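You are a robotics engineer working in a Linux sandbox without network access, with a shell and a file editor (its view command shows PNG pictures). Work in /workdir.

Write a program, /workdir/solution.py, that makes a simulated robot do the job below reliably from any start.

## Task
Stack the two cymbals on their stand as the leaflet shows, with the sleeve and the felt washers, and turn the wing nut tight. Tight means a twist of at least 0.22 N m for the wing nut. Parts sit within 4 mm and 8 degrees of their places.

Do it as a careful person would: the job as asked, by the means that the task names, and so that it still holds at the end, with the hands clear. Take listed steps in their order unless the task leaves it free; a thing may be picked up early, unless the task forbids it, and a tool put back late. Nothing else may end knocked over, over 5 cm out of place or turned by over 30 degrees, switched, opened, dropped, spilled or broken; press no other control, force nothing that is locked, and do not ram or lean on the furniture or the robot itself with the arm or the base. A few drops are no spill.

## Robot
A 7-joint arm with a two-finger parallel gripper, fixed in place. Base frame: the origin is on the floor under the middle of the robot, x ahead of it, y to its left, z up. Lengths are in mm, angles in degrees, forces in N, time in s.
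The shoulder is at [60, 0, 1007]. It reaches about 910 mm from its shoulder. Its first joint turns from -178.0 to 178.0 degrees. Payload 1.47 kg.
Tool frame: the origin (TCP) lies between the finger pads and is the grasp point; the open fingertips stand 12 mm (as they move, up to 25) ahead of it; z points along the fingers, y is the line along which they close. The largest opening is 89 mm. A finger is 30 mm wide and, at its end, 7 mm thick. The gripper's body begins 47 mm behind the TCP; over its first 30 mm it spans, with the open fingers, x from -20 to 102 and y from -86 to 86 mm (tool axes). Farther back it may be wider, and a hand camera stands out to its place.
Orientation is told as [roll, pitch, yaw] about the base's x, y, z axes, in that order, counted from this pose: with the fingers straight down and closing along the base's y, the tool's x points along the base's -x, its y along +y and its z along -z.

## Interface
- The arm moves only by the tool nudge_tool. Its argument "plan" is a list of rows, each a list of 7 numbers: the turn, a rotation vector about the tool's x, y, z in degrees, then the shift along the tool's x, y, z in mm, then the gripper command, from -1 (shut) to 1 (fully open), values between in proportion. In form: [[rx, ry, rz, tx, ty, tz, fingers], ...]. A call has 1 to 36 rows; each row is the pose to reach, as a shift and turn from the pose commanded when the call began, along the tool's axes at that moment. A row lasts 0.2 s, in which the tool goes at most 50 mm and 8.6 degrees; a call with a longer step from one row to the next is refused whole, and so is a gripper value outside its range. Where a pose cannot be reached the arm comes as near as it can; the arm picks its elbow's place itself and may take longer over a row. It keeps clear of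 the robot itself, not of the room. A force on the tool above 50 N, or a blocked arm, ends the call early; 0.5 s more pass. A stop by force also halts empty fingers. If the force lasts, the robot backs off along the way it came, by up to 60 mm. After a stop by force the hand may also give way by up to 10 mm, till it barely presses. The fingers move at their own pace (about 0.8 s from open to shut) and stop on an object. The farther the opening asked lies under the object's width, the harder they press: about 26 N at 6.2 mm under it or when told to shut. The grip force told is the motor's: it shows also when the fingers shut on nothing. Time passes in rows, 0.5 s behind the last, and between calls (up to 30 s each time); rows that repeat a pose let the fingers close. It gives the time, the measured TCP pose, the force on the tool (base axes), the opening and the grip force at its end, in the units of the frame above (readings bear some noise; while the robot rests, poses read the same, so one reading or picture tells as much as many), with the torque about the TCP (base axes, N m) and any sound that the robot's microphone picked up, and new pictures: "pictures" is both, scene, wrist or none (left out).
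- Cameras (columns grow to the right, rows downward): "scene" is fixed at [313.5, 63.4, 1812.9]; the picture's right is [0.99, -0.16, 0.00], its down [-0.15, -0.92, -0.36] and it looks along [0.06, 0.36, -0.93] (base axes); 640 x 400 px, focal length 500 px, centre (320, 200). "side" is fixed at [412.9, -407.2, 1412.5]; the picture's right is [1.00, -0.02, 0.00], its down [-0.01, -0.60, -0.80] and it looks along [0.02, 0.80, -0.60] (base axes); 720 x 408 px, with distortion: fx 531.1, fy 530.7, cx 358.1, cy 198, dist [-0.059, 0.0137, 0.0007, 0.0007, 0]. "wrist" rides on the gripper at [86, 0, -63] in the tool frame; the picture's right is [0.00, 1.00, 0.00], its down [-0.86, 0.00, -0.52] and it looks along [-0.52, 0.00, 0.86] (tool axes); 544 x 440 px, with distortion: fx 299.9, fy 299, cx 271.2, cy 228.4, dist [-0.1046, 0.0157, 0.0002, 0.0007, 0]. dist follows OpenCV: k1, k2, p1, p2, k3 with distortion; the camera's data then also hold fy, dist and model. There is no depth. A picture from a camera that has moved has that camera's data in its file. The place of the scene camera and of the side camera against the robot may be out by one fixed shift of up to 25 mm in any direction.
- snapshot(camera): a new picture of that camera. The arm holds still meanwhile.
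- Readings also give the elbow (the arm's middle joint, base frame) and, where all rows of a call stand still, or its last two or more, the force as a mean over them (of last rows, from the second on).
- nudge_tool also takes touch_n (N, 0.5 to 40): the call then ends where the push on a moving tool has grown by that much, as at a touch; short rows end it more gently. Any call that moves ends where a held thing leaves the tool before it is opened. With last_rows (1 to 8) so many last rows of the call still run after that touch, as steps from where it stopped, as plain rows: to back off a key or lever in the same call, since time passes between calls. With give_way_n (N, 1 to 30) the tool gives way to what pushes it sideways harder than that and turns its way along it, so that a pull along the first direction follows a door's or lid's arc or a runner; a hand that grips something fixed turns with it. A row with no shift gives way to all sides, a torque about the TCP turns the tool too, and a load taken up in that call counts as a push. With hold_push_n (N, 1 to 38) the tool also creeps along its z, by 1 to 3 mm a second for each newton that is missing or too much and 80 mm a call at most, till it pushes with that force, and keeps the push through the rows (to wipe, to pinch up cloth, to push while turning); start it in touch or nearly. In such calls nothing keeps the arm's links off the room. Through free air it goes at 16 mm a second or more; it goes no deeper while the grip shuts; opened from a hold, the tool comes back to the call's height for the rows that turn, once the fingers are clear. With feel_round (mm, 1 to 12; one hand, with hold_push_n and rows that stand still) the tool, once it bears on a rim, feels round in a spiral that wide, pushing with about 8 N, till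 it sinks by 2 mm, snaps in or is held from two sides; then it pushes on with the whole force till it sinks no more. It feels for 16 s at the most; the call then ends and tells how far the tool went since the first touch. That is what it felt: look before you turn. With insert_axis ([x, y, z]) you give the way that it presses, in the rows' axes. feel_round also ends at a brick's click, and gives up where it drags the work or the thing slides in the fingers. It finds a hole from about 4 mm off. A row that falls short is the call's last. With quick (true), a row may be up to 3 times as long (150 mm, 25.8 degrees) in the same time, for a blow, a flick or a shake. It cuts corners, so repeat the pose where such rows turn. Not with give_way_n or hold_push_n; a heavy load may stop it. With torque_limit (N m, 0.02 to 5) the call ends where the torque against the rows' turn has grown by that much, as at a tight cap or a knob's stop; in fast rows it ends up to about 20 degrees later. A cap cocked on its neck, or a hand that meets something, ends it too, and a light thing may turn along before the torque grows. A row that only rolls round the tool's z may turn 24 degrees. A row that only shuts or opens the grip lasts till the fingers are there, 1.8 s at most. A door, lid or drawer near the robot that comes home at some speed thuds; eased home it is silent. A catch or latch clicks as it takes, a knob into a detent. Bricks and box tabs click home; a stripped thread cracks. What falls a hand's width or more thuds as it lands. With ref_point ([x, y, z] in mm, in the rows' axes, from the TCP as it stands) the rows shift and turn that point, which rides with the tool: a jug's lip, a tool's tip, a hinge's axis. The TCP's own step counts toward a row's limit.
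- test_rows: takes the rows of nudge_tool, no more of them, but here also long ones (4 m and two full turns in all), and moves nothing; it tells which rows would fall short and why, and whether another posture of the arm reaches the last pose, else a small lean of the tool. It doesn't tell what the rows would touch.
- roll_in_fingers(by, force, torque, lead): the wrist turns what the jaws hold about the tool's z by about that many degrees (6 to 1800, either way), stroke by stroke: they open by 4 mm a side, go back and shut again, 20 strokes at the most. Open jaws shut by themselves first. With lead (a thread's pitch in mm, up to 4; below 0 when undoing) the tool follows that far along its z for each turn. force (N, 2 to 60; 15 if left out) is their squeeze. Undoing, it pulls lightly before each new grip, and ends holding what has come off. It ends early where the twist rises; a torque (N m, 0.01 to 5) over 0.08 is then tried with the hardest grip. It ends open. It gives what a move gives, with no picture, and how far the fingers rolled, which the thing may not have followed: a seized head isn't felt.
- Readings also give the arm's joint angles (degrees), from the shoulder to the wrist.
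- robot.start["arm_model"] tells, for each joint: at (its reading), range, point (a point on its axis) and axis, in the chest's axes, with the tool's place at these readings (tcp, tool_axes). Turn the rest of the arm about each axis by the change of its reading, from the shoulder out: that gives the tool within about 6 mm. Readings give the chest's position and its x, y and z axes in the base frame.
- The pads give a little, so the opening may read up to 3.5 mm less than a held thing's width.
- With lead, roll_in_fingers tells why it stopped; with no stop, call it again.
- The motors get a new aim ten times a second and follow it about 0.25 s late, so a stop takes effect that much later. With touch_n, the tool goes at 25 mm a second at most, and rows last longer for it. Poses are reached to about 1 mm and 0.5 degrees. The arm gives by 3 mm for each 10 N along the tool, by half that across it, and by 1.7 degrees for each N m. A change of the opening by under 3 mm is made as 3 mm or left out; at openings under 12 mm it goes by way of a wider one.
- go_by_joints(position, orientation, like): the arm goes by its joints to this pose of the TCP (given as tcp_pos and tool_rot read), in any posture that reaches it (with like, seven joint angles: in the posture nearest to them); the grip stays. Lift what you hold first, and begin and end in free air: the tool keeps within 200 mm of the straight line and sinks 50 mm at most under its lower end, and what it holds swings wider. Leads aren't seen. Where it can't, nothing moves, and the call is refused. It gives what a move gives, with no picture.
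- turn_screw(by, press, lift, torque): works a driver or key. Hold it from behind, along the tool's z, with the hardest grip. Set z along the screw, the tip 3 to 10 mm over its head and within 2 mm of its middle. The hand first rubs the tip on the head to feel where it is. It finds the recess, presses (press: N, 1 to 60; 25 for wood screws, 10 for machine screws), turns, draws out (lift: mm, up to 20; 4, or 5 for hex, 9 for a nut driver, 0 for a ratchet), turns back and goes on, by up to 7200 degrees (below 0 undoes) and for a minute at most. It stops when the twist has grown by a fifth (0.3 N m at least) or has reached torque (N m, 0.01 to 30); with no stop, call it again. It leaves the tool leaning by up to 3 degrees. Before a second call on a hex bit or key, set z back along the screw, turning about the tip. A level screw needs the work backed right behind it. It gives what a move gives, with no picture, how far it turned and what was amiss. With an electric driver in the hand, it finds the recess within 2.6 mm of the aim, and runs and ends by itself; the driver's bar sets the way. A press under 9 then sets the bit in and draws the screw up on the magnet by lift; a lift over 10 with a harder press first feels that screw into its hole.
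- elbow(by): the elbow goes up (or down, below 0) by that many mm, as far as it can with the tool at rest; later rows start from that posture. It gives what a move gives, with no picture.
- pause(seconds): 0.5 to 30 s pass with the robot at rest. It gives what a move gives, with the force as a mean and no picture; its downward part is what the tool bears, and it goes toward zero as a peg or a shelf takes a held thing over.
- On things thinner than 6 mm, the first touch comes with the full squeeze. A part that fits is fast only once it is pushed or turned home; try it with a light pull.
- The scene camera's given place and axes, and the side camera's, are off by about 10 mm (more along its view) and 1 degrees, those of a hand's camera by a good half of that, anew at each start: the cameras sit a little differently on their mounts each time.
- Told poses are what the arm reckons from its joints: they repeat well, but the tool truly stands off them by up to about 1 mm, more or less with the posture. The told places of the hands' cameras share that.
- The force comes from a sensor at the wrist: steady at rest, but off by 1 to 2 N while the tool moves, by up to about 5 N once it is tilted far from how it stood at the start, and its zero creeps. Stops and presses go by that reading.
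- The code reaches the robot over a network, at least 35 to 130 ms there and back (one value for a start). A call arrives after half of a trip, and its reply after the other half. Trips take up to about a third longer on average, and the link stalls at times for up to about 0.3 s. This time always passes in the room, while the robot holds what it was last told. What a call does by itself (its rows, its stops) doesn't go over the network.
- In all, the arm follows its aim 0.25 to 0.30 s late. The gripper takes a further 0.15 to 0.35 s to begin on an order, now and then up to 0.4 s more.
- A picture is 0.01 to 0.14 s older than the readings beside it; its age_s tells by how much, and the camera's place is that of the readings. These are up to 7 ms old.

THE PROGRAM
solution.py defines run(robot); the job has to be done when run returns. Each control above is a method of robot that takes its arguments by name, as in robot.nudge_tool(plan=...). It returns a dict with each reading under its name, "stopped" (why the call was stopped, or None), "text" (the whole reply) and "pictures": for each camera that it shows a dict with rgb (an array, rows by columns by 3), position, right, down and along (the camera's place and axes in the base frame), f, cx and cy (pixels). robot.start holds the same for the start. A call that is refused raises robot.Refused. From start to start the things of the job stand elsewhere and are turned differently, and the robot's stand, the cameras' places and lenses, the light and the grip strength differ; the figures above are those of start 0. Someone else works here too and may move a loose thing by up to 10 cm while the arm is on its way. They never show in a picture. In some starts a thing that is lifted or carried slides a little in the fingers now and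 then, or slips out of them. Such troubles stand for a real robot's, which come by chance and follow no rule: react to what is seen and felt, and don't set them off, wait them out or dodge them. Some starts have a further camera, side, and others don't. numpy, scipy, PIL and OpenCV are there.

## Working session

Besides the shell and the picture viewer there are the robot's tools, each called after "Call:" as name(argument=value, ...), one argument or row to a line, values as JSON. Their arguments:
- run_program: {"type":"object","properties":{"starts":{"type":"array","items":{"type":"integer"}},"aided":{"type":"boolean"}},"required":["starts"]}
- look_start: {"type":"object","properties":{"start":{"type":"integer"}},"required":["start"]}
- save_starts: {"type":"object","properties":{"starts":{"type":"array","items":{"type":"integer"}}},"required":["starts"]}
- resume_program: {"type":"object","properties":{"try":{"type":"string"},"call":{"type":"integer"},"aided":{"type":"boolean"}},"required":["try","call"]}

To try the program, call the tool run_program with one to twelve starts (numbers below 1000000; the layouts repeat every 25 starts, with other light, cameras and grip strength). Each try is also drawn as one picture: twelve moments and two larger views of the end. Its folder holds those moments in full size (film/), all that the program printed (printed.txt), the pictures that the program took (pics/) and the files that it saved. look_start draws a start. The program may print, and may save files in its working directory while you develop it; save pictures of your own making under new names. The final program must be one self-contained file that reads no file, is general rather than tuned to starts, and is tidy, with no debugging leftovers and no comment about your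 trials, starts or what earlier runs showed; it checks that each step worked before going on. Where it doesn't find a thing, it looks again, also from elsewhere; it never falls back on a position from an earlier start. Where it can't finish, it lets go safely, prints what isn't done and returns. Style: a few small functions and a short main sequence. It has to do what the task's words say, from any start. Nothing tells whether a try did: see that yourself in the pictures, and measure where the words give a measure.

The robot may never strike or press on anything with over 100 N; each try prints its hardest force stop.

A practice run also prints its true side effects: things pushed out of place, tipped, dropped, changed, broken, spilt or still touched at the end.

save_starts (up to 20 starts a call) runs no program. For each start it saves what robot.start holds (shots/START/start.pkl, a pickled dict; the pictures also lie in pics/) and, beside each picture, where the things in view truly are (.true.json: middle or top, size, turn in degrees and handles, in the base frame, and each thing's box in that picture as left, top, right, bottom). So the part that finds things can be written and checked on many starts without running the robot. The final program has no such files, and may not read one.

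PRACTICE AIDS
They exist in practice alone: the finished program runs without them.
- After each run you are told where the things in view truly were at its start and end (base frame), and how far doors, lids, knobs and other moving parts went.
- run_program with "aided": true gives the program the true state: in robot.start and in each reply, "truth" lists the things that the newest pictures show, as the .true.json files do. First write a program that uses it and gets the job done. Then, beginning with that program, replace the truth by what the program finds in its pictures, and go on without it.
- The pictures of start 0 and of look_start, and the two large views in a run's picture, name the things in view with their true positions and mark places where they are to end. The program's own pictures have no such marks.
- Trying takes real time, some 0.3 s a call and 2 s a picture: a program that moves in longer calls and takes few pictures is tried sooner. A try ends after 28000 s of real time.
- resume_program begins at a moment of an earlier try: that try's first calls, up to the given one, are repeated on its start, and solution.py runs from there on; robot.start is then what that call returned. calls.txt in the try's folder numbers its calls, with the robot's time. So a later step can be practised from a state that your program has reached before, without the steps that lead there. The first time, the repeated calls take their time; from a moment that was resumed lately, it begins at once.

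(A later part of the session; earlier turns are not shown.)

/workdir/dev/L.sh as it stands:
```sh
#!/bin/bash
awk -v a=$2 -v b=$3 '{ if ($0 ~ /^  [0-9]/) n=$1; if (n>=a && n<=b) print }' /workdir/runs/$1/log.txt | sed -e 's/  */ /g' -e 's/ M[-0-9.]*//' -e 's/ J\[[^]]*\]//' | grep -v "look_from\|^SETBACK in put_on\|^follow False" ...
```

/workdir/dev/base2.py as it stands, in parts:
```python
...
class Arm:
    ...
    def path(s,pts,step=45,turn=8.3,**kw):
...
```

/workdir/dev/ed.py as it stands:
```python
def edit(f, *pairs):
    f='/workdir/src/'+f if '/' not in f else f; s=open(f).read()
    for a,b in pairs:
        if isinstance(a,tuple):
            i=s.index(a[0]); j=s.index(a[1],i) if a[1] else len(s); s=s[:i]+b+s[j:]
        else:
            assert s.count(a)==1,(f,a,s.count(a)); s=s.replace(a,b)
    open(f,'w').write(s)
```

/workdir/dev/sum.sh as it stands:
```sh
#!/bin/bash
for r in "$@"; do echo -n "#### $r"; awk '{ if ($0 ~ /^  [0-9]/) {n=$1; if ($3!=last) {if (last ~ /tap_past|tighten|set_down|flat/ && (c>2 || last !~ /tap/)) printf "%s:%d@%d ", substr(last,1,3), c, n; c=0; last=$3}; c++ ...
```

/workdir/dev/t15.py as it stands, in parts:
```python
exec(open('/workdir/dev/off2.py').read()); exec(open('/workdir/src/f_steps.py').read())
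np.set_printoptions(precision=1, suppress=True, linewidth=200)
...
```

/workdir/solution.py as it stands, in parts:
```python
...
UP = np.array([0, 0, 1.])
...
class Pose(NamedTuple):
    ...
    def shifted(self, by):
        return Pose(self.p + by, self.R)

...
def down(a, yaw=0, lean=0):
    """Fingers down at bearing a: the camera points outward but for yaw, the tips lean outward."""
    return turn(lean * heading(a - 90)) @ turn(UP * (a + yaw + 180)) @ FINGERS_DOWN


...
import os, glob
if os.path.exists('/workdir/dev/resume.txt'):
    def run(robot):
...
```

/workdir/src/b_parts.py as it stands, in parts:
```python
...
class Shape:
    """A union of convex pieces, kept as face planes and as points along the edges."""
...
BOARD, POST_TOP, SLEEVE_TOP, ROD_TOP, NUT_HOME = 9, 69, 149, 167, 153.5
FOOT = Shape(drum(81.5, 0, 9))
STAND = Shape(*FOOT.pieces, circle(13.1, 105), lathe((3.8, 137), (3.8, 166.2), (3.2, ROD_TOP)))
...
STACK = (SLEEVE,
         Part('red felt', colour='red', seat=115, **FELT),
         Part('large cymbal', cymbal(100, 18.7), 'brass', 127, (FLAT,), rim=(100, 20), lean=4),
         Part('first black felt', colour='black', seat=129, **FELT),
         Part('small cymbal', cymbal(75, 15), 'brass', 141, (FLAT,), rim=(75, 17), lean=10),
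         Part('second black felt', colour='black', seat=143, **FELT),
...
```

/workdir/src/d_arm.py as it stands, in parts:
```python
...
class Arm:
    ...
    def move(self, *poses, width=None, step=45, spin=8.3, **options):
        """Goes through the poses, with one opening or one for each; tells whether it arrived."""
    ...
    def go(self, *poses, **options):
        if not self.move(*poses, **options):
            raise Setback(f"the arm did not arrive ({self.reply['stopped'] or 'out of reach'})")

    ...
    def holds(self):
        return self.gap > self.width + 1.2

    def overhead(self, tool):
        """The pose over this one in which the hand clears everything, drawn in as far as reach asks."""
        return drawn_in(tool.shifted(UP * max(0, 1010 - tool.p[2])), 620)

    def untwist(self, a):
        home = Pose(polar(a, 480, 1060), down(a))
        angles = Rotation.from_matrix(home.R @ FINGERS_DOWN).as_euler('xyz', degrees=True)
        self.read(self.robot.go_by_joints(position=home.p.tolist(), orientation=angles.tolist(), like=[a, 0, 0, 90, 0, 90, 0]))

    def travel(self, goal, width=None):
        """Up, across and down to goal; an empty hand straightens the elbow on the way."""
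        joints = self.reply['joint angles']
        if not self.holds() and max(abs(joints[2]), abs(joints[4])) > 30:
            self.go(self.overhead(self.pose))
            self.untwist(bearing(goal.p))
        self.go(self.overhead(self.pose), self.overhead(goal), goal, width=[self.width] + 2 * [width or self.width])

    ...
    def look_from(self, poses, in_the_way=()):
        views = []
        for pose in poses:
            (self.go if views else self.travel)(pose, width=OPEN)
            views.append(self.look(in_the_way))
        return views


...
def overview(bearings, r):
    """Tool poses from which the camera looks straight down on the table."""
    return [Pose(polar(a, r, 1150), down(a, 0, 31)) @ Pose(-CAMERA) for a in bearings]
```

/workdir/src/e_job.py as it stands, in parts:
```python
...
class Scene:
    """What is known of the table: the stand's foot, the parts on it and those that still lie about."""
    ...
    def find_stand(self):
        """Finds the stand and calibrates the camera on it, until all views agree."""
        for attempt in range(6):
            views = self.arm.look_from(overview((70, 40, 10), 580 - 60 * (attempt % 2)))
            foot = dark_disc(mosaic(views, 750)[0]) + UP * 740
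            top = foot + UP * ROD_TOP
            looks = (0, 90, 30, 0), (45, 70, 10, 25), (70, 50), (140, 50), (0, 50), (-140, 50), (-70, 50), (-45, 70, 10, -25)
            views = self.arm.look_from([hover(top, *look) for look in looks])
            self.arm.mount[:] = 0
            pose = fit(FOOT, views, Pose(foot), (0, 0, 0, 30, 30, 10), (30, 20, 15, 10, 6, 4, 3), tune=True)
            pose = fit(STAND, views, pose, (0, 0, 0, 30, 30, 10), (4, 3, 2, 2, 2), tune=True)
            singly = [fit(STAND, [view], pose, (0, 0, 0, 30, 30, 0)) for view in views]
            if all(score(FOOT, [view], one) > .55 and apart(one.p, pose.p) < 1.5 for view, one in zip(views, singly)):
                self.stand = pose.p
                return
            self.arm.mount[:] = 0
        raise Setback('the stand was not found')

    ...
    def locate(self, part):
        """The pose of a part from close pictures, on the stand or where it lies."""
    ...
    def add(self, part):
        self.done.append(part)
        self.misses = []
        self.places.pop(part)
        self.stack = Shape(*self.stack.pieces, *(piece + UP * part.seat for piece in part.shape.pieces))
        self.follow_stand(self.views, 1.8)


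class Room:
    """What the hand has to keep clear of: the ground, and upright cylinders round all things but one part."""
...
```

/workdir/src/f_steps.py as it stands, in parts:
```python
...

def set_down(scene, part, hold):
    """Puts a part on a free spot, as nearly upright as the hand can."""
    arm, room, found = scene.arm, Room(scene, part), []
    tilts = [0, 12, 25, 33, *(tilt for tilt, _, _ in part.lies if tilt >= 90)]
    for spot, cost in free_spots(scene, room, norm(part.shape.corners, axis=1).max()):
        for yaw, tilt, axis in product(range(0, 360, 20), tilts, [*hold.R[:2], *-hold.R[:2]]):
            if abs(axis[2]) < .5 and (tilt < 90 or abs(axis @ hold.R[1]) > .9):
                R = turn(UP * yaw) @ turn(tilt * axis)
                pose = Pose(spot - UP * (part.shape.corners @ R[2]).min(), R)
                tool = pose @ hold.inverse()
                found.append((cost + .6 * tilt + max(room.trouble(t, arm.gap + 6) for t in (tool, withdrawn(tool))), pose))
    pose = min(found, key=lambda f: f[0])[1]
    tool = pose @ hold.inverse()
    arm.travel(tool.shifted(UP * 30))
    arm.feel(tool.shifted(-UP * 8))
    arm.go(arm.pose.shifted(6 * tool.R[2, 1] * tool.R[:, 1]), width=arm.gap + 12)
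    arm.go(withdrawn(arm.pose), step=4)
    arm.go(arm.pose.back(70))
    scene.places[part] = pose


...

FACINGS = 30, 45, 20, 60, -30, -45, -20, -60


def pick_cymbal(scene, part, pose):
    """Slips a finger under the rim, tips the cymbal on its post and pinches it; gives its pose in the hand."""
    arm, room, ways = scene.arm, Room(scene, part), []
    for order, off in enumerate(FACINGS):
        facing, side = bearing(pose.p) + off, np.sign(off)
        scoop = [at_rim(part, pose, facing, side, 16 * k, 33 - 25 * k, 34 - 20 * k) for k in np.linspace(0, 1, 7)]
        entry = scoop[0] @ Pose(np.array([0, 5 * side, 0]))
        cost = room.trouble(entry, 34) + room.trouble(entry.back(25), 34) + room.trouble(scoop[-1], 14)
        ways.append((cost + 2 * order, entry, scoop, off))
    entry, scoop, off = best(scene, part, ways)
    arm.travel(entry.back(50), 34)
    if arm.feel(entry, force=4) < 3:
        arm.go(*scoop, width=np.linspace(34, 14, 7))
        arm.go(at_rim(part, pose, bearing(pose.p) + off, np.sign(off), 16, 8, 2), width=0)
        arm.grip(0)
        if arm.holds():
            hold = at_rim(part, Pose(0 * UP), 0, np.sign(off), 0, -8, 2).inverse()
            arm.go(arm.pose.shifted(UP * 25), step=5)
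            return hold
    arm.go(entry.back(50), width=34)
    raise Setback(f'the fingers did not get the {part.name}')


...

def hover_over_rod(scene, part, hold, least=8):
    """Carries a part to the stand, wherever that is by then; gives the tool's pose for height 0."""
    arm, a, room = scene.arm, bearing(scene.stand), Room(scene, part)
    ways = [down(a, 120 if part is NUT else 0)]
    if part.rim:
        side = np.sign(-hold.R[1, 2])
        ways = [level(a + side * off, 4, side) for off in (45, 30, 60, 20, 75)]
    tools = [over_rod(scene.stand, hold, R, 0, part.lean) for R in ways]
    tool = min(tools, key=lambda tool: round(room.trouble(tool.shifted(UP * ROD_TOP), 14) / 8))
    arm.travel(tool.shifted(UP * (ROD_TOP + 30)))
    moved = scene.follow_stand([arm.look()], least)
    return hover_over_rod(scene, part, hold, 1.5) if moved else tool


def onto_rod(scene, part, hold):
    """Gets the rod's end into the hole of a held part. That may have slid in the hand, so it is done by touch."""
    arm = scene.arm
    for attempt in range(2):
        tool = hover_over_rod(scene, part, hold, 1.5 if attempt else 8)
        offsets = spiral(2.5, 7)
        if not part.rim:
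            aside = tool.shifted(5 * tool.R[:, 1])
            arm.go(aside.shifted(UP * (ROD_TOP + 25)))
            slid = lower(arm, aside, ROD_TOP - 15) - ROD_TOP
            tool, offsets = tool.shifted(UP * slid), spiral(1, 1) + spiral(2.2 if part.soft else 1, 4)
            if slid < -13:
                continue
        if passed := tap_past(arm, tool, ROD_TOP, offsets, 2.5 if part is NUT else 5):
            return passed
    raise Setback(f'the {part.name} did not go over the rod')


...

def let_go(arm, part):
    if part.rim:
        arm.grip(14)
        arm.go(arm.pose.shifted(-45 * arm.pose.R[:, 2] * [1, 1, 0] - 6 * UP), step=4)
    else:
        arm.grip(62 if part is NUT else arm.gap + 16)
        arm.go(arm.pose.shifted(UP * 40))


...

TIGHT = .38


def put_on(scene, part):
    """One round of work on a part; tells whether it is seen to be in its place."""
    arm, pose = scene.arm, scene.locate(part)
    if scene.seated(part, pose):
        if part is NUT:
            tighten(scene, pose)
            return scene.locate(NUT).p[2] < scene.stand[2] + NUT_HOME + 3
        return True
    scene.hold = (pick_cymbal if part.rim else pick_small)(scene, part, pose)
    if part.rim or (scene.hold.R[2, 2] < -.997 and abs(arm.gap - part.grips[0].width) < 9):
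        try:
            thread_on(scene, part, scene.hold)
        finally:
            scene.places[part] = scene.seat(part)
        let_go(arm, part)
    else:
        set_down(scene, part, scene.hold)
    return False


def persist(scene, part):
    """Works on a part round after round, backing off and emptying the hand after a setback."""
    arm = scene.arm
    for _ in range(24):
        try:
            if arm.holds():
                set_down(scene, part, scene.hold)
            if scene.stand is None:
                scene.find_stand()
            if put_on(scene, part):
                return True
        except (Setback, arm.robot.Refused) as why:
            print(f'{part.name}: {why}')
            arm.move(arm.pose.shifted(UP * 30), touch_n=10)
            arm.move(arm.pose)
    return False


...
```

```bash
cd /workdir && cat > /tmp/e.py <<'E'
import sys; sys.path.insert(0,'/workdir/dev')
from ed import edit
edit('f_steps.py',
("""FACINGS = 30, 45, 20, 60, -30, -45, -20, -60


""",""),
("enumerate(FACINGS)","enumerate((30, 45, 20, 60, -30, -45, -20, -60))"),
("""TIGHT = .38


""","""# The job

"""),
("""    arm, pose = scene.arm, scene.locate(part)
""","""    if scene.stand is None:
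        scene.find_stand()
    arm, pose = scene.arm, scene.locate(part)
"""),
(("def persist(",None),'''def attempt(step, scene, part):
    """Gives what a step gives; after a setback it tells why and backs off."""
    arm = scene.arm
    try:
        return step(scene, part)
    except (Setback, arm.robot.Refused) as why:
        print(f'{part.name}: {why}')
        arm.move(arm.pose.shifted(UP * 30), touch_n=10)
        arm.move(arm.pose)


def persist(scene, part):
    """Works on a part round after round; a part still in the hand after a round is put down."""
    for _ in range(24):
        if attempt(put_on, scene, part):
            return True
        for _ in range(3):
            if scene.arm.holds():
                attempt(set_down, scene, part)
    return False


def run(robot):
    scene = Scene(Arm(robot))
    for part in STACK:
        if not persist(scene, part):
            print('Not done:', ', '.join(part.name for part in STACK[len(scene.done):]))
            break
        scene.add(part)
    scene.arm.move(scene.arm.overhead(scene.arm.pose.shifted(UP * 40)))
'''),
("""def set_down(scene, part, hold):
    \"\"\"Puts a part on a free spot, as nearly upright as the hand can.\"\"\"
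    arm, room, found = scene.arm, Room(scene, part), []
""","""def set_down(scene, part):
    \"\"\"Puts the held part on a free spot, as nearly upright as the hand can.\"\"\"
    arm, hold, room, found = scene.arm, scene.hold, Room(scene, part), []
"""),
("""        let_go(arm, part)
    else:
        set_down(scene, part, scene.hold)
    return False
""","""        let_go(arm, part)
    return False
"""),
("""tells whether it is seen to be in its place.\"\"\"""","""tells whether it is seen to be in its place.

    A part that lies askew is only picked up, to be put down in a better pose.
    \"\"\""""))
edit('e_job.py',("""        for attempt in range(6):
            views = self.arm.look_from(overview((70, 40, 10), 580 - 60 * (attempt % 2)))
""","""        self.arm.untwist(70)
        for r in 580, 520:
            views = self.arm.look_from(overview((70, 40, 10), r))
"""))
edit('d_arm.py',("""    def untwist(self, a):
        home""","""    def untwist(self, a):
        \"\"\"Goes up and over to the arm's middle posture at bearing a.\"\"\"
        self.go(self.overhead(self.pose))
        home"""),
("""            self.go(self.overhead(self.pose))
            self.untwist(bearing""","""            self.untwist(bearing"""))
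edit('f_steps.py',("for attempt in range(2):\n        tool = hover_over_rod(scene, part, hold, 1.5 if attempt else 8)","for least in 8, 1.5:\n        tool = hover_over_rod(scene, part, hold, least)"),
("def hover_over_rod(scene, part, hold, least=8)","def hover_over_rod(scene, part, hold, least)"))
edit('b_parts.py',("FOOT = Shape(","TIGHT = .38     # N m, with a good margin over the 0.22 that are asked\nFOOT = Shape("))
E
python3 /tmp/e.py; dev/mk.sh; awk 'length>130' solution.py | head; ls dev/resume.txt
```

```text
TN = {'sleeve': ('cymbal sleeve', 22), 'red felt': ('red felt washer', 6), 'first black felt': ('black felt washer', 6), 'second black felt': ('black felt washer', 6),
    return '' if t is None else f"err {pose(UP * TN[part.name][1]) - t['centre']} tilt {angle(pose.R[:, 2], UP):.1f}/{t['tilt']} roll {90 - angle(pose.R[:, 0], UP):.0f}"
    log(f"  {DBG['n'] - 1} {r['time_s']:.0f}s {f.f_code.co_name} {self.pose.p} tw{twist(self.pose).round().astype(int)} F{r['contact_force']} M{r['moment'][2]} w{self.gap}/{r['grasp_force']} J{np.round(r['joint angles']).astype(int)[[2, 4, 5, 6]]} {short(r['stopped'])} {r.get('sound') or ''} {extra}")
    f = sys._getframe(1); f = f.f_back if f.f_code.co_name == 'look_from' else f; f = f.f_back if f.f_code.co_name in ('look_at_stand', 'look_at') else f
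    r['extra'] = dict(part=DBG['part'] and DBG['part'].name, hold=tuple(f.f_locals['hold']) if f.f_locals.get('hold') is not None else None, stand=DBG.get('scene') and DBG['scene'].stand, way=list(in_the_way))
wrap(Scene, 'follow_stand', lambda o, s, v, l: f'follow {o} {s.stand} score {score(s.stack, v, Pose(s.stand)):.2f} fit {fit(s.stack, v, Pose(s.stand), (0,0,0,30,30,0)).p - s.stand}')
wrap(G, 'recognise', lambda o, p, v, *a, **k: k.get('tries') and f'recognise {o[0]:.2f} {o[1].p} tilt {angle(o[1].R[:, 2], UP):.1f}')
            tool = Pose(np.array(r['tcp_pos']), Rotation.from_euler('xyz', r['tool_rot'], degrees=True).as_matrix() @ FINGERS_DOWN)
            scene.done.append(part); scene.stack = Shape(*scene.stack.pieces, *(piece + UP * part.seat for piece in part.shape.pieces))ls: cannot access 'dev/resume.txt': No such file or directory
```

Call:
run_program(
  starts=[201,206,213,218,222,202,203,208,209,211,216,205],
  aided=true,
)

```text
start 201: the program ran to its end; ended at 799 s after 376 calls; force stops 0; side effects: none; picture: runs/029_start201/film.png
truly, at the start (base frame, mm): cymbal stand middle [457.0, 346.0, 823.0], turned -32.0 degrees; cymbal sleeve middle [537.0, 15.0, 762.0], turned 131.0 degrees; red felt washer middle [251.0, 457.0, 754.0], turned -137.0 degrees; large cymbal middle [247.0, 609.0, 800.0], turned -44.0 degrees; black felt washer middle [173.0, 395.0, 753.0], turned -164.0 degrees; small cymbal middle [709.0, 190.0, 801.0], turned -49.0 degrees; black felt washer middle [28.0, 616.0, 746.0], turned -6.0 degrees; wing nut middle [771.0, 92.0, 756.0], turned 128.0 degrees; cymbal board middle [667.0, 153.0, 779.0], turned -49.0 degrees
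truly, at the end (base frame, mm): cymbal stand middle [457.0, 347.0, 823.0], turned -32.0 degrees; cymbal sleeve middle [457.0, 347.0, 867.0], turned 167.0 degrees; red felt washer middle [457.0, 348.0, 861.0], turned 121.0 degrees; large cymbal middle [458.0, 347.0, 857.0], turned -46.0 degrees; black felt washer middle [457.0, 347.0, 874.0], turned 180.0 degrees; small cymbal middle [457.0, 346.0, 872.0], turned 6.0 degrees; black felt washer middle [457.0, 347.0, 888.0], turned -61.0 degrees; wing nut middle [457.0, 347.0, 905.0], turned 39.0 degrees; cymbal board middle [668.0, 154.0, 779.0], turned -49.0 degrees; cymbal leaflet middle [671.0, 630.0, 873.0], turned -40.0 degrees; felt board middle [216.0, 577.0, 779.0], turned -43.0 degrees

start 206: the program crashed; ended at 127 s after 74 calls; force stops 0; side effects: cy seat is still touched; picture: runs/029_start206/film.png
truly, at the start (base frame, mm): cymbal stand middle [530.0, 417.0, 823.0], turned -33.0 degrees; cymbal sleeve middle [623.0, 162.0, 771.0], turned 20.0 degrees; red felt washer middle [272.0, 445.0, 746.0], turned 27.0 degrees; large cymbal middle [294.0, 672.0, 800.0], turned -43.0 degrees; black felt washer middle [158.0, 570.0, 755.0], turned 113.0 degrees; small cymbal middle [739.0, 235.0, 801.0], turned -41.0 degrees; black felt washer middle [400.0, 574.0, 746.0], turned 112.0 degrees; wing nut middle [652.0, 328.0, 750.0], turned -136.0 degrees; felt board middle [263.0, 639.0, 779.0], turned -43.0 degrees
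truly, at the end (base frame, mm): cymbal stand middle [598.0, 460.0, 823.0], turned -30.0 degrees; cymbal sleeve middle [623.0, 161.0, 841.0], turned 20.0 degrees; red felt washer middle [272.0, 445.0, 746.0], turned 27.0 degrees; large cymbal middle [294.0, 672.0, 800.0], turned -43.0 degrees; black felt washer middle [158.0, 570.0, 755.0], turned 113.0 degrees; small cymbal middle [739.0, 235.0, 801.0], turned -41.0 degrees; black felt washer middle [400.0, 574.0, 746.0], turned 112.0 degrees; wing nut middle [652.0, 328.0, 750.0], turned -136.0 degrees; cymbal board middle [703.0, 193.0, 779.0], turned -41.0 degrees; blue synth plug middle [937.0, 222.0, 747.0], turned -45.0 degrees; blue synth plug middle [955.0, 205.0, 747.0], turned -45.0 degrees; green synth plug middle [970.0, 190.0, 747.0], turned -45.0 degrees; green synth plug middle [988.0, 172.0, 747.0], turned -45.0 degrees; white synth plug middle [1002.0, 157.0, 747.0], turned -45.0 degrees; white synth plug middle [1020.0, 140.0, 747.0], turned -45.0 degrees; blue synth lead middle [1028.0, 296.0, 742.0]
Traceback (most recent call last):
  File "solution.py", line 1002, in run
    if not persist(scene, part):
           ~~~~~~~^^^^^^^^^^^^^
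  File "solution.py", line 991, in persist
    if attempt(put_on, scene, part):
       ~~~~~~~^^^^^^^^^^^^^^^^^^^^^
  File "solution.py", line 981, in attempt
    return step(scene, part)
  File "solution.py", line 1046, in wrapped
    try: out = old(*a, **k)
               ~~~^^^^^^^^^
  File "solution.py", line 970, in put_on
    thread_on(scene, part, scene.hold)
    ~~~~~~~~~^^^^^^^^^^^^^^^^^^^^^^^^^
  File "solution.py", line 898, in thread_on
    arm, tool = scene.arm, onto_rod(scene, part, hold)
                           ~~~~~~~~^^^^^^^^^^^^^^^^^^^
  File "solution.py", line 873, in onto_rod
    tool = hover_over_rod(scene, part, hold, least)
  File "solution.py", line 863, in hover_over_rod
    tool = min(tools, key=lambda tool: round(room.trouble(tool.shifted(UP * ROD_TOP), 14) / 8))
  File "solution.py", line 863, in <lambda>
    tool = min(tools, key=lambda tool: round(room.trouble(tool.shifted(UP * ROD_TOP), 14) / 8))
                                       ~~~~~^^^^^^^^^^^^^^^^^^^^^^^^^^^^^^^^^^^^^^^^^^^^^^^^^^
OverflowError: cannot convert float infinity to integer

start 213: the program ran to its end; ended at 929 s after 434 calls; force stops 0; side effects: none; picture: runs/029_start213/film.png
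truly, at the start (base frame, mm): cymbal stand middle [590.0, 407.0, 823.0], turned -43.0 degrees; cymbal sleeve middle [626.0, 242.0, 762.0], turned 1.0 degrees; red felt washer middle [301.0, 469.0, 755.0], turned 82.0 degrees; large cymbal middle [372.0, 676.0, 800.0], turned -44.0 degrees; black felt washer middle [227.0, 696.0, 751.0], turned 2.0 degrees; small cymbal middle [843.0, 250.0, 801.0], turned -43.0 degrees; black felt washer middle [428.0, 530.0, 746.0], turned -102.0 degrees; wing nut middle [713.0, 67.0, 755.0], turned 91.0 degrees
truly, at the end (base frame, mm): cymbal stand middle [590.0, 407.0, 823.0], turned -44.0 degrees; cymbal sleeve middle [590.0, 407.0, 867.0], turned 22.0 degrees; red felt washer middle [590.0, 407.0, 861.0], turned 51.0 degrees; large cymbal middle [590.0, 407.0, 857.0], turned -55.0 degrees; black felt washer middle [590.0, 406.0, 874.0], turned -69.0 degrees; small cymbal middle [590.0, 406.0, 872.0], turned -9.0 degrees; black felt washer middle [590.0, 407.0, 888.0], turned -128.0 degrees; wing nut middle [590.0, 407.0, 905.0], turned 124.0 degrees; cymbal board middle [806.0, 210.0, 779.0], turned -43.0 degrees; cymbal leaflet middle [799.0, 671.0, 873.0], turned -51.0 degrees; felt board middle [341.0, 644.0, 779.0], turned -44.0 degrees
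second black felt: the fingers did not get the second black felt
second black felt: the second black felt was not where it was expected

start 218: the program ran to its end; ended at 895 s after 446 calls; force stops 0; side effects: none; picture: runs/029_start218/film.png
truly, at the start (base frame, mm): cymbal stand middle [557.0, 294.0, 823.0], turned -19.0 degrees; cymbal sleeve middle [732.0, -90.0, 771.0], turned 111.0 degrees; red felt washer middle [334.0, 359.0, 755.0], turned -173.0 degrees; large cymbal middle [385.0, 541.0, 800.0], turned -45.0 degrees; black felt washer middle [148.0, 524.0, 746.0], turned -148.0 degrees; small cymbal middle [822.0, 111.0, 801.0], turned -47.0 degrees; black felt washer middle [506.0, 474.0, 746.0], turned -133.0 degrees; wing nut middle [866.0, -29.0, 749.0], turned -121.0 degrees; cymbal board middle [782.0, 73.0, 779.0], turned -47.0 degrees
truly, at the end (base frame, mm): cymbal stand middle [557.0, 294.0, 823.0], turned -19.0 degrees; cymbal sleeve middle [557.0, 294.0, 867.0], turned 149.0 degrees; red felt washer middle [558.0, 294.0, 861.0], turned -166.0 degrees; large cymbal middle [557.0, 294.0, 857.0], turned -60.0 degrees; black felt washer middle [558.0, 294.0, 888.0], turned 149.0 degrees; small cymbal middle [557.0, 293.0, 872.0], turned -14.0 degrees; black felt washer middle [557.0, 294.0, 874.0], turned -73.0 degrees; wing nut middle [557.0, 294.0, 905.0], turned -179.0 degrees; cymbal leaflet middle [818.0, 496.0, 873.0], turned -51.0 degrees; cymbal board middle [783.0, 74.0, 779.0], turned -47.0 degrees; felt board middle [356.0, 514.0, 779.0], turned -45.0 degrees
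red felt: the fingers did not get the red felt
red felt: the fingers did not get the red felt

start 222: the program ran to its end; ended at 922 s after 448 calls; force stops 0; side effects: none; picture: runs/029_start222/film.png
truly, at the start (base frame, mm): cymbal stand middle [578.0, 304.0, 823.0], turned -37.0 degrees; cymbal sleeve middle [689.0, 105.0, 771.0], turned -4.0 degrees; red felt washer middle [270.0, 426.0, 755.0], turned -45.0 degrees; large cymbal middle [385.0, 541.0, 800.0], turned -45.0 degrees; black felt washer middle [352.0, 317.0, 746.0], turned 70.0 degrees; small cymbal middle [820.0, 111.0, 801.0], turned -59.0 degrees; black felt washer middle [384.0, 380.0, 752.0], turned 158.0 degrees; wing nut middle [743.0, -71.0, 753.0], turned 171.0 degrees
truly, at the end (base frame, mm): cymbal stand middle [577.0, 304.0, 823.0], turned -37.0 degrees; cymbal sleeve middle [578.0, 304.0, 867.0], turned 11.0 degrees; red felt washer middle [579.0, 304.0, 861.0], turned -74.0 degrees; large cymbal middle [579.0, 305.0, 857.0], turned -74.0 degrees; black felt washer middle [577.0, 304.0, 888.0], turned 68.0 degrees; small cymbal middle [579.0, 305.0, 872.0], turned -22.0 degrees; black felt washer middle [579.0, 304.0, 874.0], turned 68.0 degrees; wing nut middle [577.0, 304.0, 905.0], turned -14.0 degrees; cymbal board middle [772.0, 84.0, 779.0], turned -59.0 degrees; cymbal leaflet middle [832.0, 566.0, 873.0], turned -34.0 degrees; felt board middle [353.0, 509.0, 779.0], turned -45.0 degrees
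second black felt: the fingers did not get the second black felt
second black felt: the second black felt was not where it was expected
second black felt: the second black felt was not where it was expected

start 202: the program ran to its end; ended at 816 s after 407 calls; force stops 0; side effects: none; picture: runs/029_start202/film.png
truly, at the start (base frame, mm): cymbal stand middle [616.0, 321.0, 823.0], turned -65.0 degrees; cymbal sleeve middle [662.0, 123.0, 768.0], turned -32.0 degrees; red felt washer middle [375.0, 362.0, 752.0], turned -131.0 degrees; large cymbal middle [442.0, 571.0, 800.0], turned -50.0 degrees; black felt washer middle [276.0, 552.0, 755.0], turned -21.0 degrees; small cymbal middle [838.0, 159.0, 801.0], turned -38.0 degrees; black felt washer middle [437.0, 433.0, 755.0], turned 85.0 degrees; wing nut middle [790.0, -31.0, 761.0], turned 121.0 degrees; felt board middle [407.0, 542.0, 779.0], turned -50.0 degrees
truly, at the end (base frame, mm): cymbal stand middle [616.0, 321.0, 823.0], turned -65.0 degrees; cymbal sleeve middle [616.0, 321.0, 867.0], turned -15.0 degrees; red felt washer middle [616.0, 321.0, 861.0], turned 139.0 degrees; large cymbal middle [616.0, 321.0, 857.0], turned -61.0 degrees; black felt washer middle [616.0, 321.0, 874.0], turned -67.0 degrees; small cymbal middle [615.0, 320.0, 872.0], turned -7.0 degrees; black felt washer middle [615.0, 321.0, 888.0], turned 69.0 degrees; wing nut middle [616.0, 321.0, 905.0], turned 36.0 degrees; cymbal board middle [804.0, 116.0, 779.0], turned -38.0 degrees; cymbal leaflet middle [855.0, 591.0, 873.0], turned -37.0 degrees; felt board middle [407.0, 542.0, 779.0], turned -50.0 degrees

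start 203: the program ran to its end; ended at 840 s after 409 calls; force stops 0; side effects: none; picture: runs/029_start203/film.png
truly, at the start (base frame, mm): cymbal stand middle [540.0, 243.0, 823.0], turned -33.0 degrees; cymbal sleeve middle [706.0, -140.0, 768.0], turned 108.0 degrees; red felt washer middle [323.0, 300.0, 746.0], turned -11.0 degrees; large cymbal middle [344.0, 521.0, 800.0], turned -45.0 degrees; black felt washer middle [261.0, 427.0, 755.0], turned 36.0 degrees; small cymbal middle [762.0, 87.0, 801.0], turned -32.0 degrees; black felt washer middle [478.0, 447.0, 746.0], turned 36.0 degrees; wing nut middle [632.0, -4.0, 761.0], turned 8.0 degrees
truly, at the end (base frame, mm): cymbal stand middle [540.0, 243.0, 823.0], turned -33.0 degrees; cymbal sleeve middle [540.0, 243.0, 867.0], turned 141.0 degrees; red felt washer middle [539.0, 243.0, 861.0], turned -31.0 degrees; large cymbal middle [540.0, 243.0, 857.0], turned -64.0 degrees; black felt washer middle [540.0, 243.0, 874.0], turned 3.0 degrees; small cymbal middle [539.0, 243.0, 872.0], turned 17.0 degrees; black felt washer middle [540.0, 243.0, 888.0], turned 22.0 degrees; wing nut middle [540.0, 243.0, 905.0], turned -129.0 degrees; cymbal board middle [734.0, 40.0, 779.0], turned -32.0 degrees; cymbal leaflet middle [763.0, 505.0, 873.0], turned -35.0 degrees; felt board middle [312.0, 489.0, 779.0], turned -45.0 degrees
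wing nut: the fingers did not get the wing nut
wing nut: the arm did not arrive (stopped in row 20: the held thing left the tool; the commanded pose is now the measured one)
wing nut: the wing nut was not where it was expected

start 208: the program ran to its end; ended at 804 s after 384 calls; force stops 0; side effects: none; picture: runs/029_start208/film.png
truly, at the start (base frame, mm): cymbal stand middle [571.0, 379.0, 823.0], turned -57.0 degrees; cymbal sleeve middle [722.0, -18.0, 768.0], turned 15.0 degrees; red felt washer middle [162.0, 612.0, 746.0], turned -28.0 degrees; large cymbal middle [412.0, 597.0, 800.0], turned -53.0 degrees; black felt washer middle [308.0, 669.0, 751.0], turned 106.0 degrees; small cymbal middle [826.0, 195.0, 801.0], turned -47.0 degrees; black felt washer middle [299.0, 405.0, 753.0], turned -40.0 degrees; wing nut middle [642.0, 87.0, 761.0], turned 164.0 degrees; felt board middle [376.0, 570.0, 779.0], turned -53.0 degrees
truly, at the end (base frame, mm): cymbal stand middle [571.0, 379.0, 823.0], turned -57.0 degrees; cymbal sleeve middle [571.0, 379.0, 867.0], turned 58.0 degrees; red felt washer middle [571.0, 379.0, 861.0], turned -78.0 degrees; large cymbal middle [571.0, 379.0, 857.0], turned -61.0 degrees; black felt washer middle [571.0, 379.0, 888.0], turned 56.0 degrees; small cymbal middle [571.0, 379.0, 872.0], turned -10.0 degrees; black felt washer middle [572.0, 379.0, 874.0], turned -32.0 degrees; wing nut middle [571.0, 379.0, 905.0], turned -2.0 degrees; cymbal leaflet middle [806.0, 579.0, 873.0], turned -36.0 degrees; cymbal board middle [786.0, 157.0, 779.0], turned -47.0 degrees; felt board middle [376.0, 570.0, 779.0], turned -53.0 degrees

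start 209: the program ran to its end; ended at 792 s after 377 calls; force stops 0; side effects: none; picture: runs/029_start209/film.png
truly, at the start (base frame, mm): cymbal stand middle [521.0, 292.0, 823.0], turned -58.0 degrees; cymbal sleeve middle [625.0, 42.0, 771.0], turned -74.0 degrees; red felt washer middle [256.0, 455.0, 755.0], turned 58.0 degrees; large cymbal middle [348.0, 534.0, 800.0], turned -50.0 degrees; black felt washer middle [230.0, 577.0, 754.0], turned -148.0 degrees; small cymbal middle [733.0, 100.0, 801.0], turned -47.0 degrees; black felt washer middle [331.0, 376.0, 754.0], turned -169.0 degrees; wing nut middle [806.0, -30.0, 752.0], turned 49.0 degrees; cymbal board middle [693.0, 62.0, 779.0], turned -47.0 degrees
truly, at the end (base frame, mm): cymbal stand middle [521.0, 292.0, 823.0], turned -58.0 degrees; cymbal sleeve middle [521.0, 292.0, 867.0], turned -41.0 degrees; red felt washer middle [521.0, 293.0, 861.0], turned 47.0 degrees; large cymbal middle [521.0, 293.0, 857.0], turned -66.0 degrees; black felt washer middle [520.0, 294.0, 887.0], turned 125.0 degrees; small cymbal middle [520.0, 294.0, 872.0], turned 5.0 degrees; black felt washer middle [521.0, 294.0, 874.0], turned 104.0 degrees; wing nut middle [521.0, 292.0, 905.0], turned -55.0 degrees; cymbal board middle [693.0, 62.0, 779.0], turned -47.0 degrees; cymbal leaflet middle [748.0, 550.0, 873.0], turned -39.0 degrees; felt board middle [314.0, 505.0, 779.0], turned -50.0 degrees

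start 211: the program ran to its end; ended at 756 s after 362 calls; force stops 0; side effects: none; picture: runs/029_start211/film.png
truly, at the start (base frame, mm): cymbal stand middle [484.0, 438.0, 823.0], turned -53.0 degrees; cymbal sleeve middle [603.0, 264.0, 768.0], turned 35.0 degrees; red felt washer middle [191.0, 604.0, 755.0], turned -144.0 degrees; large cymbal middle [326.0, 674.0, 800.0], turned -50.0 degrees; black felt washer middle [183.0, 677.0, 755.0], turned 1.0 degrees; small cymbal middle [774.0, 263.0, 801.0], turned -47.0 degrees; black felt washer middle [136.0, 574.0, 752.0], turned 15.0 degrees; wing nut middle [650.0, 129.0, 761.0], turned -114.0 degrees
truly, at the end (base frame, mm): cymbal stand middle [484.0, 438.0, 823.0], turned -53.0 degrees; cymbal sleeve middle [484.0, 438.0, 867.0], turned 46.0 degrees; red felt washer middle [484.0, 438.0, 861.0], turned -164.0 degrees; large cymbal middle [485.0, 437.0, 857.0], turned -60.0 degrees; black felt washer middle [484.0, 438.0, 888.0], turned -40.0 degrees; small cymbal middle [484.0, 438.0, 872.0], turned -10.0 degrees; black felt washer middle [484.0, 438.0, 874.0], turned 15.0 degrees; wing nut middle [484.0, 438.0, 905.0], turned -11.0 degrees; cymbal leaflet middle [712.0, 674.0, 873.0], turned -46.0 degrees; cymbal board middle [734.0, 226.0, 779.0], turned -47.0 degrees; felt board middle [291.0, 645.0, 779.0], turned -50.0 degrees

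start 216: the program ran to its end; ended at 939 s after 445 calls; force stops 0; side effects: none; picture: runs/029_start216/film.png
truly, at the start (base frame, mm): cymbal stand middle [626.0, 304.0, 823.0], turned -38.0 degrees; cymbal sleeve middle [751.0, -56.0, 762.0], turned 37.0 degrees; red felt washer middle [382.0, 403.0, 755.0], turned 94.0 degrees; large cymbal middle [419.0, 559.0, 800.0], turned -46.0 degrees; black felt washer middle [217.0, 492.0, 755.0], turned 8.0 degrees; small cymbal middle [855.0, 166.0, 801.0], turned -45.0 degrees; black felt washer middle [199.0, 584.0, 746.0], turned 66.0 degrees; wing nut middle [810.0, 251.0, 761.0], turned 60.0 degrees; felt board middle [387.0, 527.0, 779.0], turned -46.0 degrees
truly, at the end (base frame, mm): cymbal stand middle [626.0, 304.0, 823.0], turned -39.0 degrees; cymbal sleeve middle [626.0, 304.0, 867.0], turned 57.0 degrees; red felt washer middle [626.0, 304.0, 861.0], turned 73.0 degrees; large cymbal middle [627.0, 304.0, 857.0], turned -62.0 degrees; black felt washer middle [626.0, 304.0, 874.0], turned -77.0 degrees; small cymbal middle [627.0, 305.0, 872.0], turned -17.0 degrees; black felt washer middle [628.0, 305.0, 888.0], turned 21.0 degrees; wing nut middle [626.0, 304.0, 905.0], turned 175.0 degrees; cymbal board middle [816.0, 127.0, 779.0], turned -45.0 degrees; cymbal leaflet middle [869.0, 599.0, 873.0], turned -30.0 degrees; felt board middle [387.0, 527.0, 779.0], turned -46.0 degrees
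first black felt: the fingers did not get the first black felt
wing nut: the fingers did not get the wing nut
wing nut: the wing nut was not where it was expected

start 205: the program ran to its end; ended at 1061 s after 490 calls; force stops 0; side effects: none; picture: runs/029_start205/film.png
truly, at the start (base frame, mm): cymbal stand middle [620.0, 334.0, 823.0], turned -34.0 degrees; cymbal sleeve middle [863.0, -110.0, 762.0], turned 69.0 degrees; red felt washer middle [414.0, 380.0, 746.0], turned -161.0 degrees; large cymbal middle [420.0, 576.0, 800.0], turned -45.0 degrees; black felt washer middle [260.0, 666.0, 746.0], turned -164.0 degrees; small cymbal middle [862.0, 156.0, 801.0], turned -47.0 degrees; black felt washer middle [323.0, 435.0, 755.0], turned -150.0 degrees; wing nut middle [746.0, 183.0, 761.0], turned -75.0 degrees; felt board middle [389.0, 545.0, 779.0], turned -45.0 degrees
truly, at the end (base frame, mm): cymbal stand middle [620.0, 334.0, 823.0], turned -34.0 degrees; cymbal sleeve middle [231.0, 734.0, 758.0], turned 29.0 degrees; red felt washer middle [414.0, 380.0, 746.0], turned -161.0 degrees; large cymbal middle [420.0, 576.0, 800.0], turned -45.0 degrees; black felt washer middle [260.0, 666.0, 746.0], turned -164.0 degrees; small cymbal middle [862.0, 156.0, 801.0], turned -47.0 degrees; black felt washer middle [323.0, 435.0, 755.0], turned -150.0 degrees; wing nut middle [746.0, 183.0, 761.0], turned -75.0 degrees; cymbal leaflet middle [813.0, 573.0, 873.0], turned -40.0 degrees; cymbal board middle [821.0, 119.0, 779.0], turned -47.0 degrees; felt board middle [389.0, 545.0, 779.0], turned -45.0 degrees
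sleeve: the arm did not arrive (stopped in row 33: the held thing left the tool; the commanded pose is now the measured one)
sleeve: the sleeve was not where it was expected
sleeve: the sleeve was not where it was expected
sleeve: the sleeve was not where it was expected
sleeve: the sleeve was not where it was expected
sleeve: the sleeve was not where it was expected
sleeve: the sleeve was not where it was expected
sleeve: the sleeve was not where it was expected
sleeve: the sleeve was not where it was expected
sleeve: the sleeve was not where it was expected
sleeve: the sleeve was not where it was expected
sleeve: the sleeve was not where it was expected
sleeve: the sleeve was not where it was expected
sleeve: the sleeve was not where it was expected
sleeve: the sleeve was not where it was expected
sleeve: the sleeve was not where it was expected
sleeve: the sleeve was not where it was expected
sleeve: the sleeve was not where it was expected
sleeve: the sleeve was not where it was expected
sleeve: the sleeve was not where it was expected
sleeve: the sleeve was not where it was expected
sleeve: the sleeve was not where it was expected
sleeve: the sleeve was not where it was expected
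sleeve: the sleeve was not where it was expected
Not done: sleeve, red felt, large cymbal, first black felt, small cymbal, second black felt, wing nut
```

```bash
cd /workdir; dev/sum.sh 029_start206 029_start205 | cut -c1-900; dev/L.sh 029_start205 20 75 200; dev/L.sh 029_start206 55 80 200
```

```text
#### 029_start206
sleeve: r.78 
#### 029_start205
sleeve: r.72 set:1@52 r.00 !!NOTTHERE@58 r0.29 !!NOTTHERE@76 r.08 !!NOTTHERE@96 r0.27 !!NOTTHERE@116 r0.34 !!NOTTHERE@136 r.16 !!NOTTHERE@156 r0.14 !!NOTTHERE@176 r.27 !!NOTTHERE@196 r.32 !!NOTTHERE@216 r.00 !!NOTTHERE@236 r.00 !!NOTTHERE@254 r0.26 !!NOTTHERE@272 r.00 !!NOTTHERE@292 r0.30 !!NOTTHERE@310 r.32 !!NOTTHERE@330 r.00 !!NOTTHERE@350 r.00 !!NOTTHERE@368 r.00 !!NOTTHERE@390 r.00 !!NOTTHERE@408 r.32 !!NOTTHERE@430 r.00 !!NOTTHERE@450 r.00 !!NOTTHERE@468 r.00 !!NOTTHERE@486 
stand [620.2 333. 740.2] mount [ 0. 0.7 0. 5.8 -0.8 1. ]
 25 36s untwist [ 595.2 357.8 1010.6] tw[-20 19 44] F[0.1, -0.4, -1.2] w88.7/0.0 
 26 38s untwist [ 59.2 479.6 1060. ] tw[0 0 0] F[-0.3, 0.1, 0.3] w88.7/0.1 
survey large c[421. 575. 809.] small c[862. 154. 808.] sleeve[ 862. -112. 739.] red fel[415. 380. 737.] first b[322. 434. 748.] second [261. 666. 740.] wing nu[746. 181. 748.]
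 37 66s untwist [ 591.1 -93. 1051.9] tw[ 0 31 0] F[0.2, -0.5, -0.8] w88.7/0.1 
 38 67s untwist [ 535.3 -66.2 1060.4] tw[0 0 0] F[0.1, 0.0, 0.0] w88.7/0.0 
recognise 0.72 [ 862. -111.5 740.2] tilt 0.9
located sleeve [ 862. -111.6 739.4] err [-1. -1.6 -0.6] tilt 0.0/0 roll 0
way width 11.4 off axis 30
 45 83s pick_small [ 829.3 -108.5 845.7] tw[ 0 30 -1] F[0.4, -0.7, -0.7] w20.0/0.0 | [863.0, -110.0, 762.0] t0 hand [-12.7 -2.7 89.3]
 46 84s pick_small [ 839.4 -107.9 828. ] tw[ 0 30 -1] F[0.4, -0.5, -0.8] w20.0/0.1 | [863.0, -110.0, 762.0] t0 hand [-12.5 -0.9 69. ]
 47 88s pick_small [ 865. -112.4 785.3] tw[ 0 30 -1] F[0.0, -0.5, -0.7] w20.0/0.0 | [863.0, -110.0, 762.0] t0 hand [-13.6 -2.2 19. ]
 48 90s pick_small [ 865. -112.3 785.6] tw[ 0 30 -1] F[0.4, -0.5, -0.5] w10.4/28.0 | [862.0, -111.0, 762.0] t0 hand [-14.5 -0.9 18.9]
 49 92s pick_small [ 858.5 -111.5 796.3] tw[ 0 30 -1] F[0.3, -0.6, -0.8] w10.4/27.8 | [856.0, -111.0, 773.0] t0 hand [-13.9 -0.2 18.9]
 50 93s pick_small [ 829.7 -108. 846. ] tw[ 0 30 -1] F[0.4, -0.5, -0.8] w10.4/28.1 | [827.0, -107.0, 822.0] t0 hand [-14.5 -0.6 19.4]
 51 106s set_down [167. 590.6 948.9] tw[ 1 30 -5] F[-0.1, 0.8, 1.8] w0.0/22.6 stopped in row 33: the held thing left the tool; the commanded pose is now the measured on | [203.0, 718.0, 759.0] t90 han
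SETBACK in set_down the arm did not arrive (stopped in row 33: the held thing left the tool; the commanded pose is now the measured one)
 52 108s attempt [167.2 590.6 978.9] tw[ 1 30 -5] F[-0.4, 0.5, 1.2] w0.0/23.2 | [231.0, 734.0, 758.0] t90 hand [ 18.4 50.5 265.6]
 53 110s attempt [167.2 590.5 978.8] tw[ 1 30 -5] F[-0.3, 0.5, 1.2] w0.0/22.3 | [231.0, 734.0, 758.0] t90 hand [ 18.5 50.5 265.6]
== sleeve
recognise 0.00 [ 860. -106.1 746.6] tilt 23.2
SETBACK in locate the sleeve was not where it was expected
 60 125s attempt [ 827.7 -106.9 884.2] tw[11 16 69] F[0.3, -0.2, -0.5] w88.7/0.1 
 61 126s attempt [ 827.7 -106.8 883.8] tw[11 16 69] F[0.3, -0.3, -0.5] w88.7/0.0 
== sleeve
survey large c[421. 575. 809.] small c[861. 155. 809.] sleeve[321. 433. 748.] red fel[414. 378. 736.] first b[226. 742. 760.] second [261. 665. 740.] wing nu[747. 181. 757.]

survey large c[294. 672. 809.] small c[741. 235. 809.] sleeve[625. 162. 749.] red fel[273. 446. 739.] first b[159. 571. 748.] second [401. 576. 740.] wing nu[662. 321. 751.]
 61 97s untwist [ 590.2 -93.1 1052.9] tw[-1 31 0] F[-1.3, 0.4, -0.9] w88.8/0.1 
 62 100s untwist [ 521.9 131.8 1060. ] tw[0 0 0] F[0.1, -0.6, -0.1] w88.8/0.1 
recognise 0.78 [624.2 162.2 749. ] tilt 0.8
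located sleeve [624.2 162.2 748.3] err [ 1.2 0.2 -0.7] tilt 0.0/0 roll 0
way width 11.4 off axis 0
 69 117s pick_small [624.1 161.6 860.6] tw[ 0 0 -2] F[0.5, -0.5, -0.1] w20.0/0.1 | [623.0, 162.0, 771.0] t0 hand [-0.8 -1.2 89.6]
 70 118s pick_small [624.5 162.6 841. ] tw[ 0 0 -2] F[0.3, -0.4, -0.1] w20.0/0.1 | [623.0, 162.0, 771.0] t0 hand [-1.5 0.4 70. ]
 71 122s pick_small [623.9 162.6 790.4] tw[ 0 0 -2] F[0.1, -0.6, -0.2] w20.0/0.1 | [623.0, 162.0, 771.0] t0 hand [-1. 0.4 19.4]
 72 124s pick_small [623.9 162.5 790.5] tw[ 0 0 -2] F[0.1, -0.6, -0.1] w11.2/27.9 | [623.0, 162.0, 771.0] t0 hand [-0.9 0.3 19.5]
 73 126s pick_small [623.8 162.4 802.5] tw[ 0 0 -2] F[0.2, -0.6, -0.4] w11.2/27.6 | [623.0, 162.0, 783.0] t0 hand [-0.8 0.2 19.5]
 74 127s pick_small [624.2 162.3 860.6] tw[ 0 0 -2] F[0.3, -0.5, -0.2] w11.2/28.0 | [623.0, 161.0, 841.0] t1 hand [-1.6 0.8 19.6]
```

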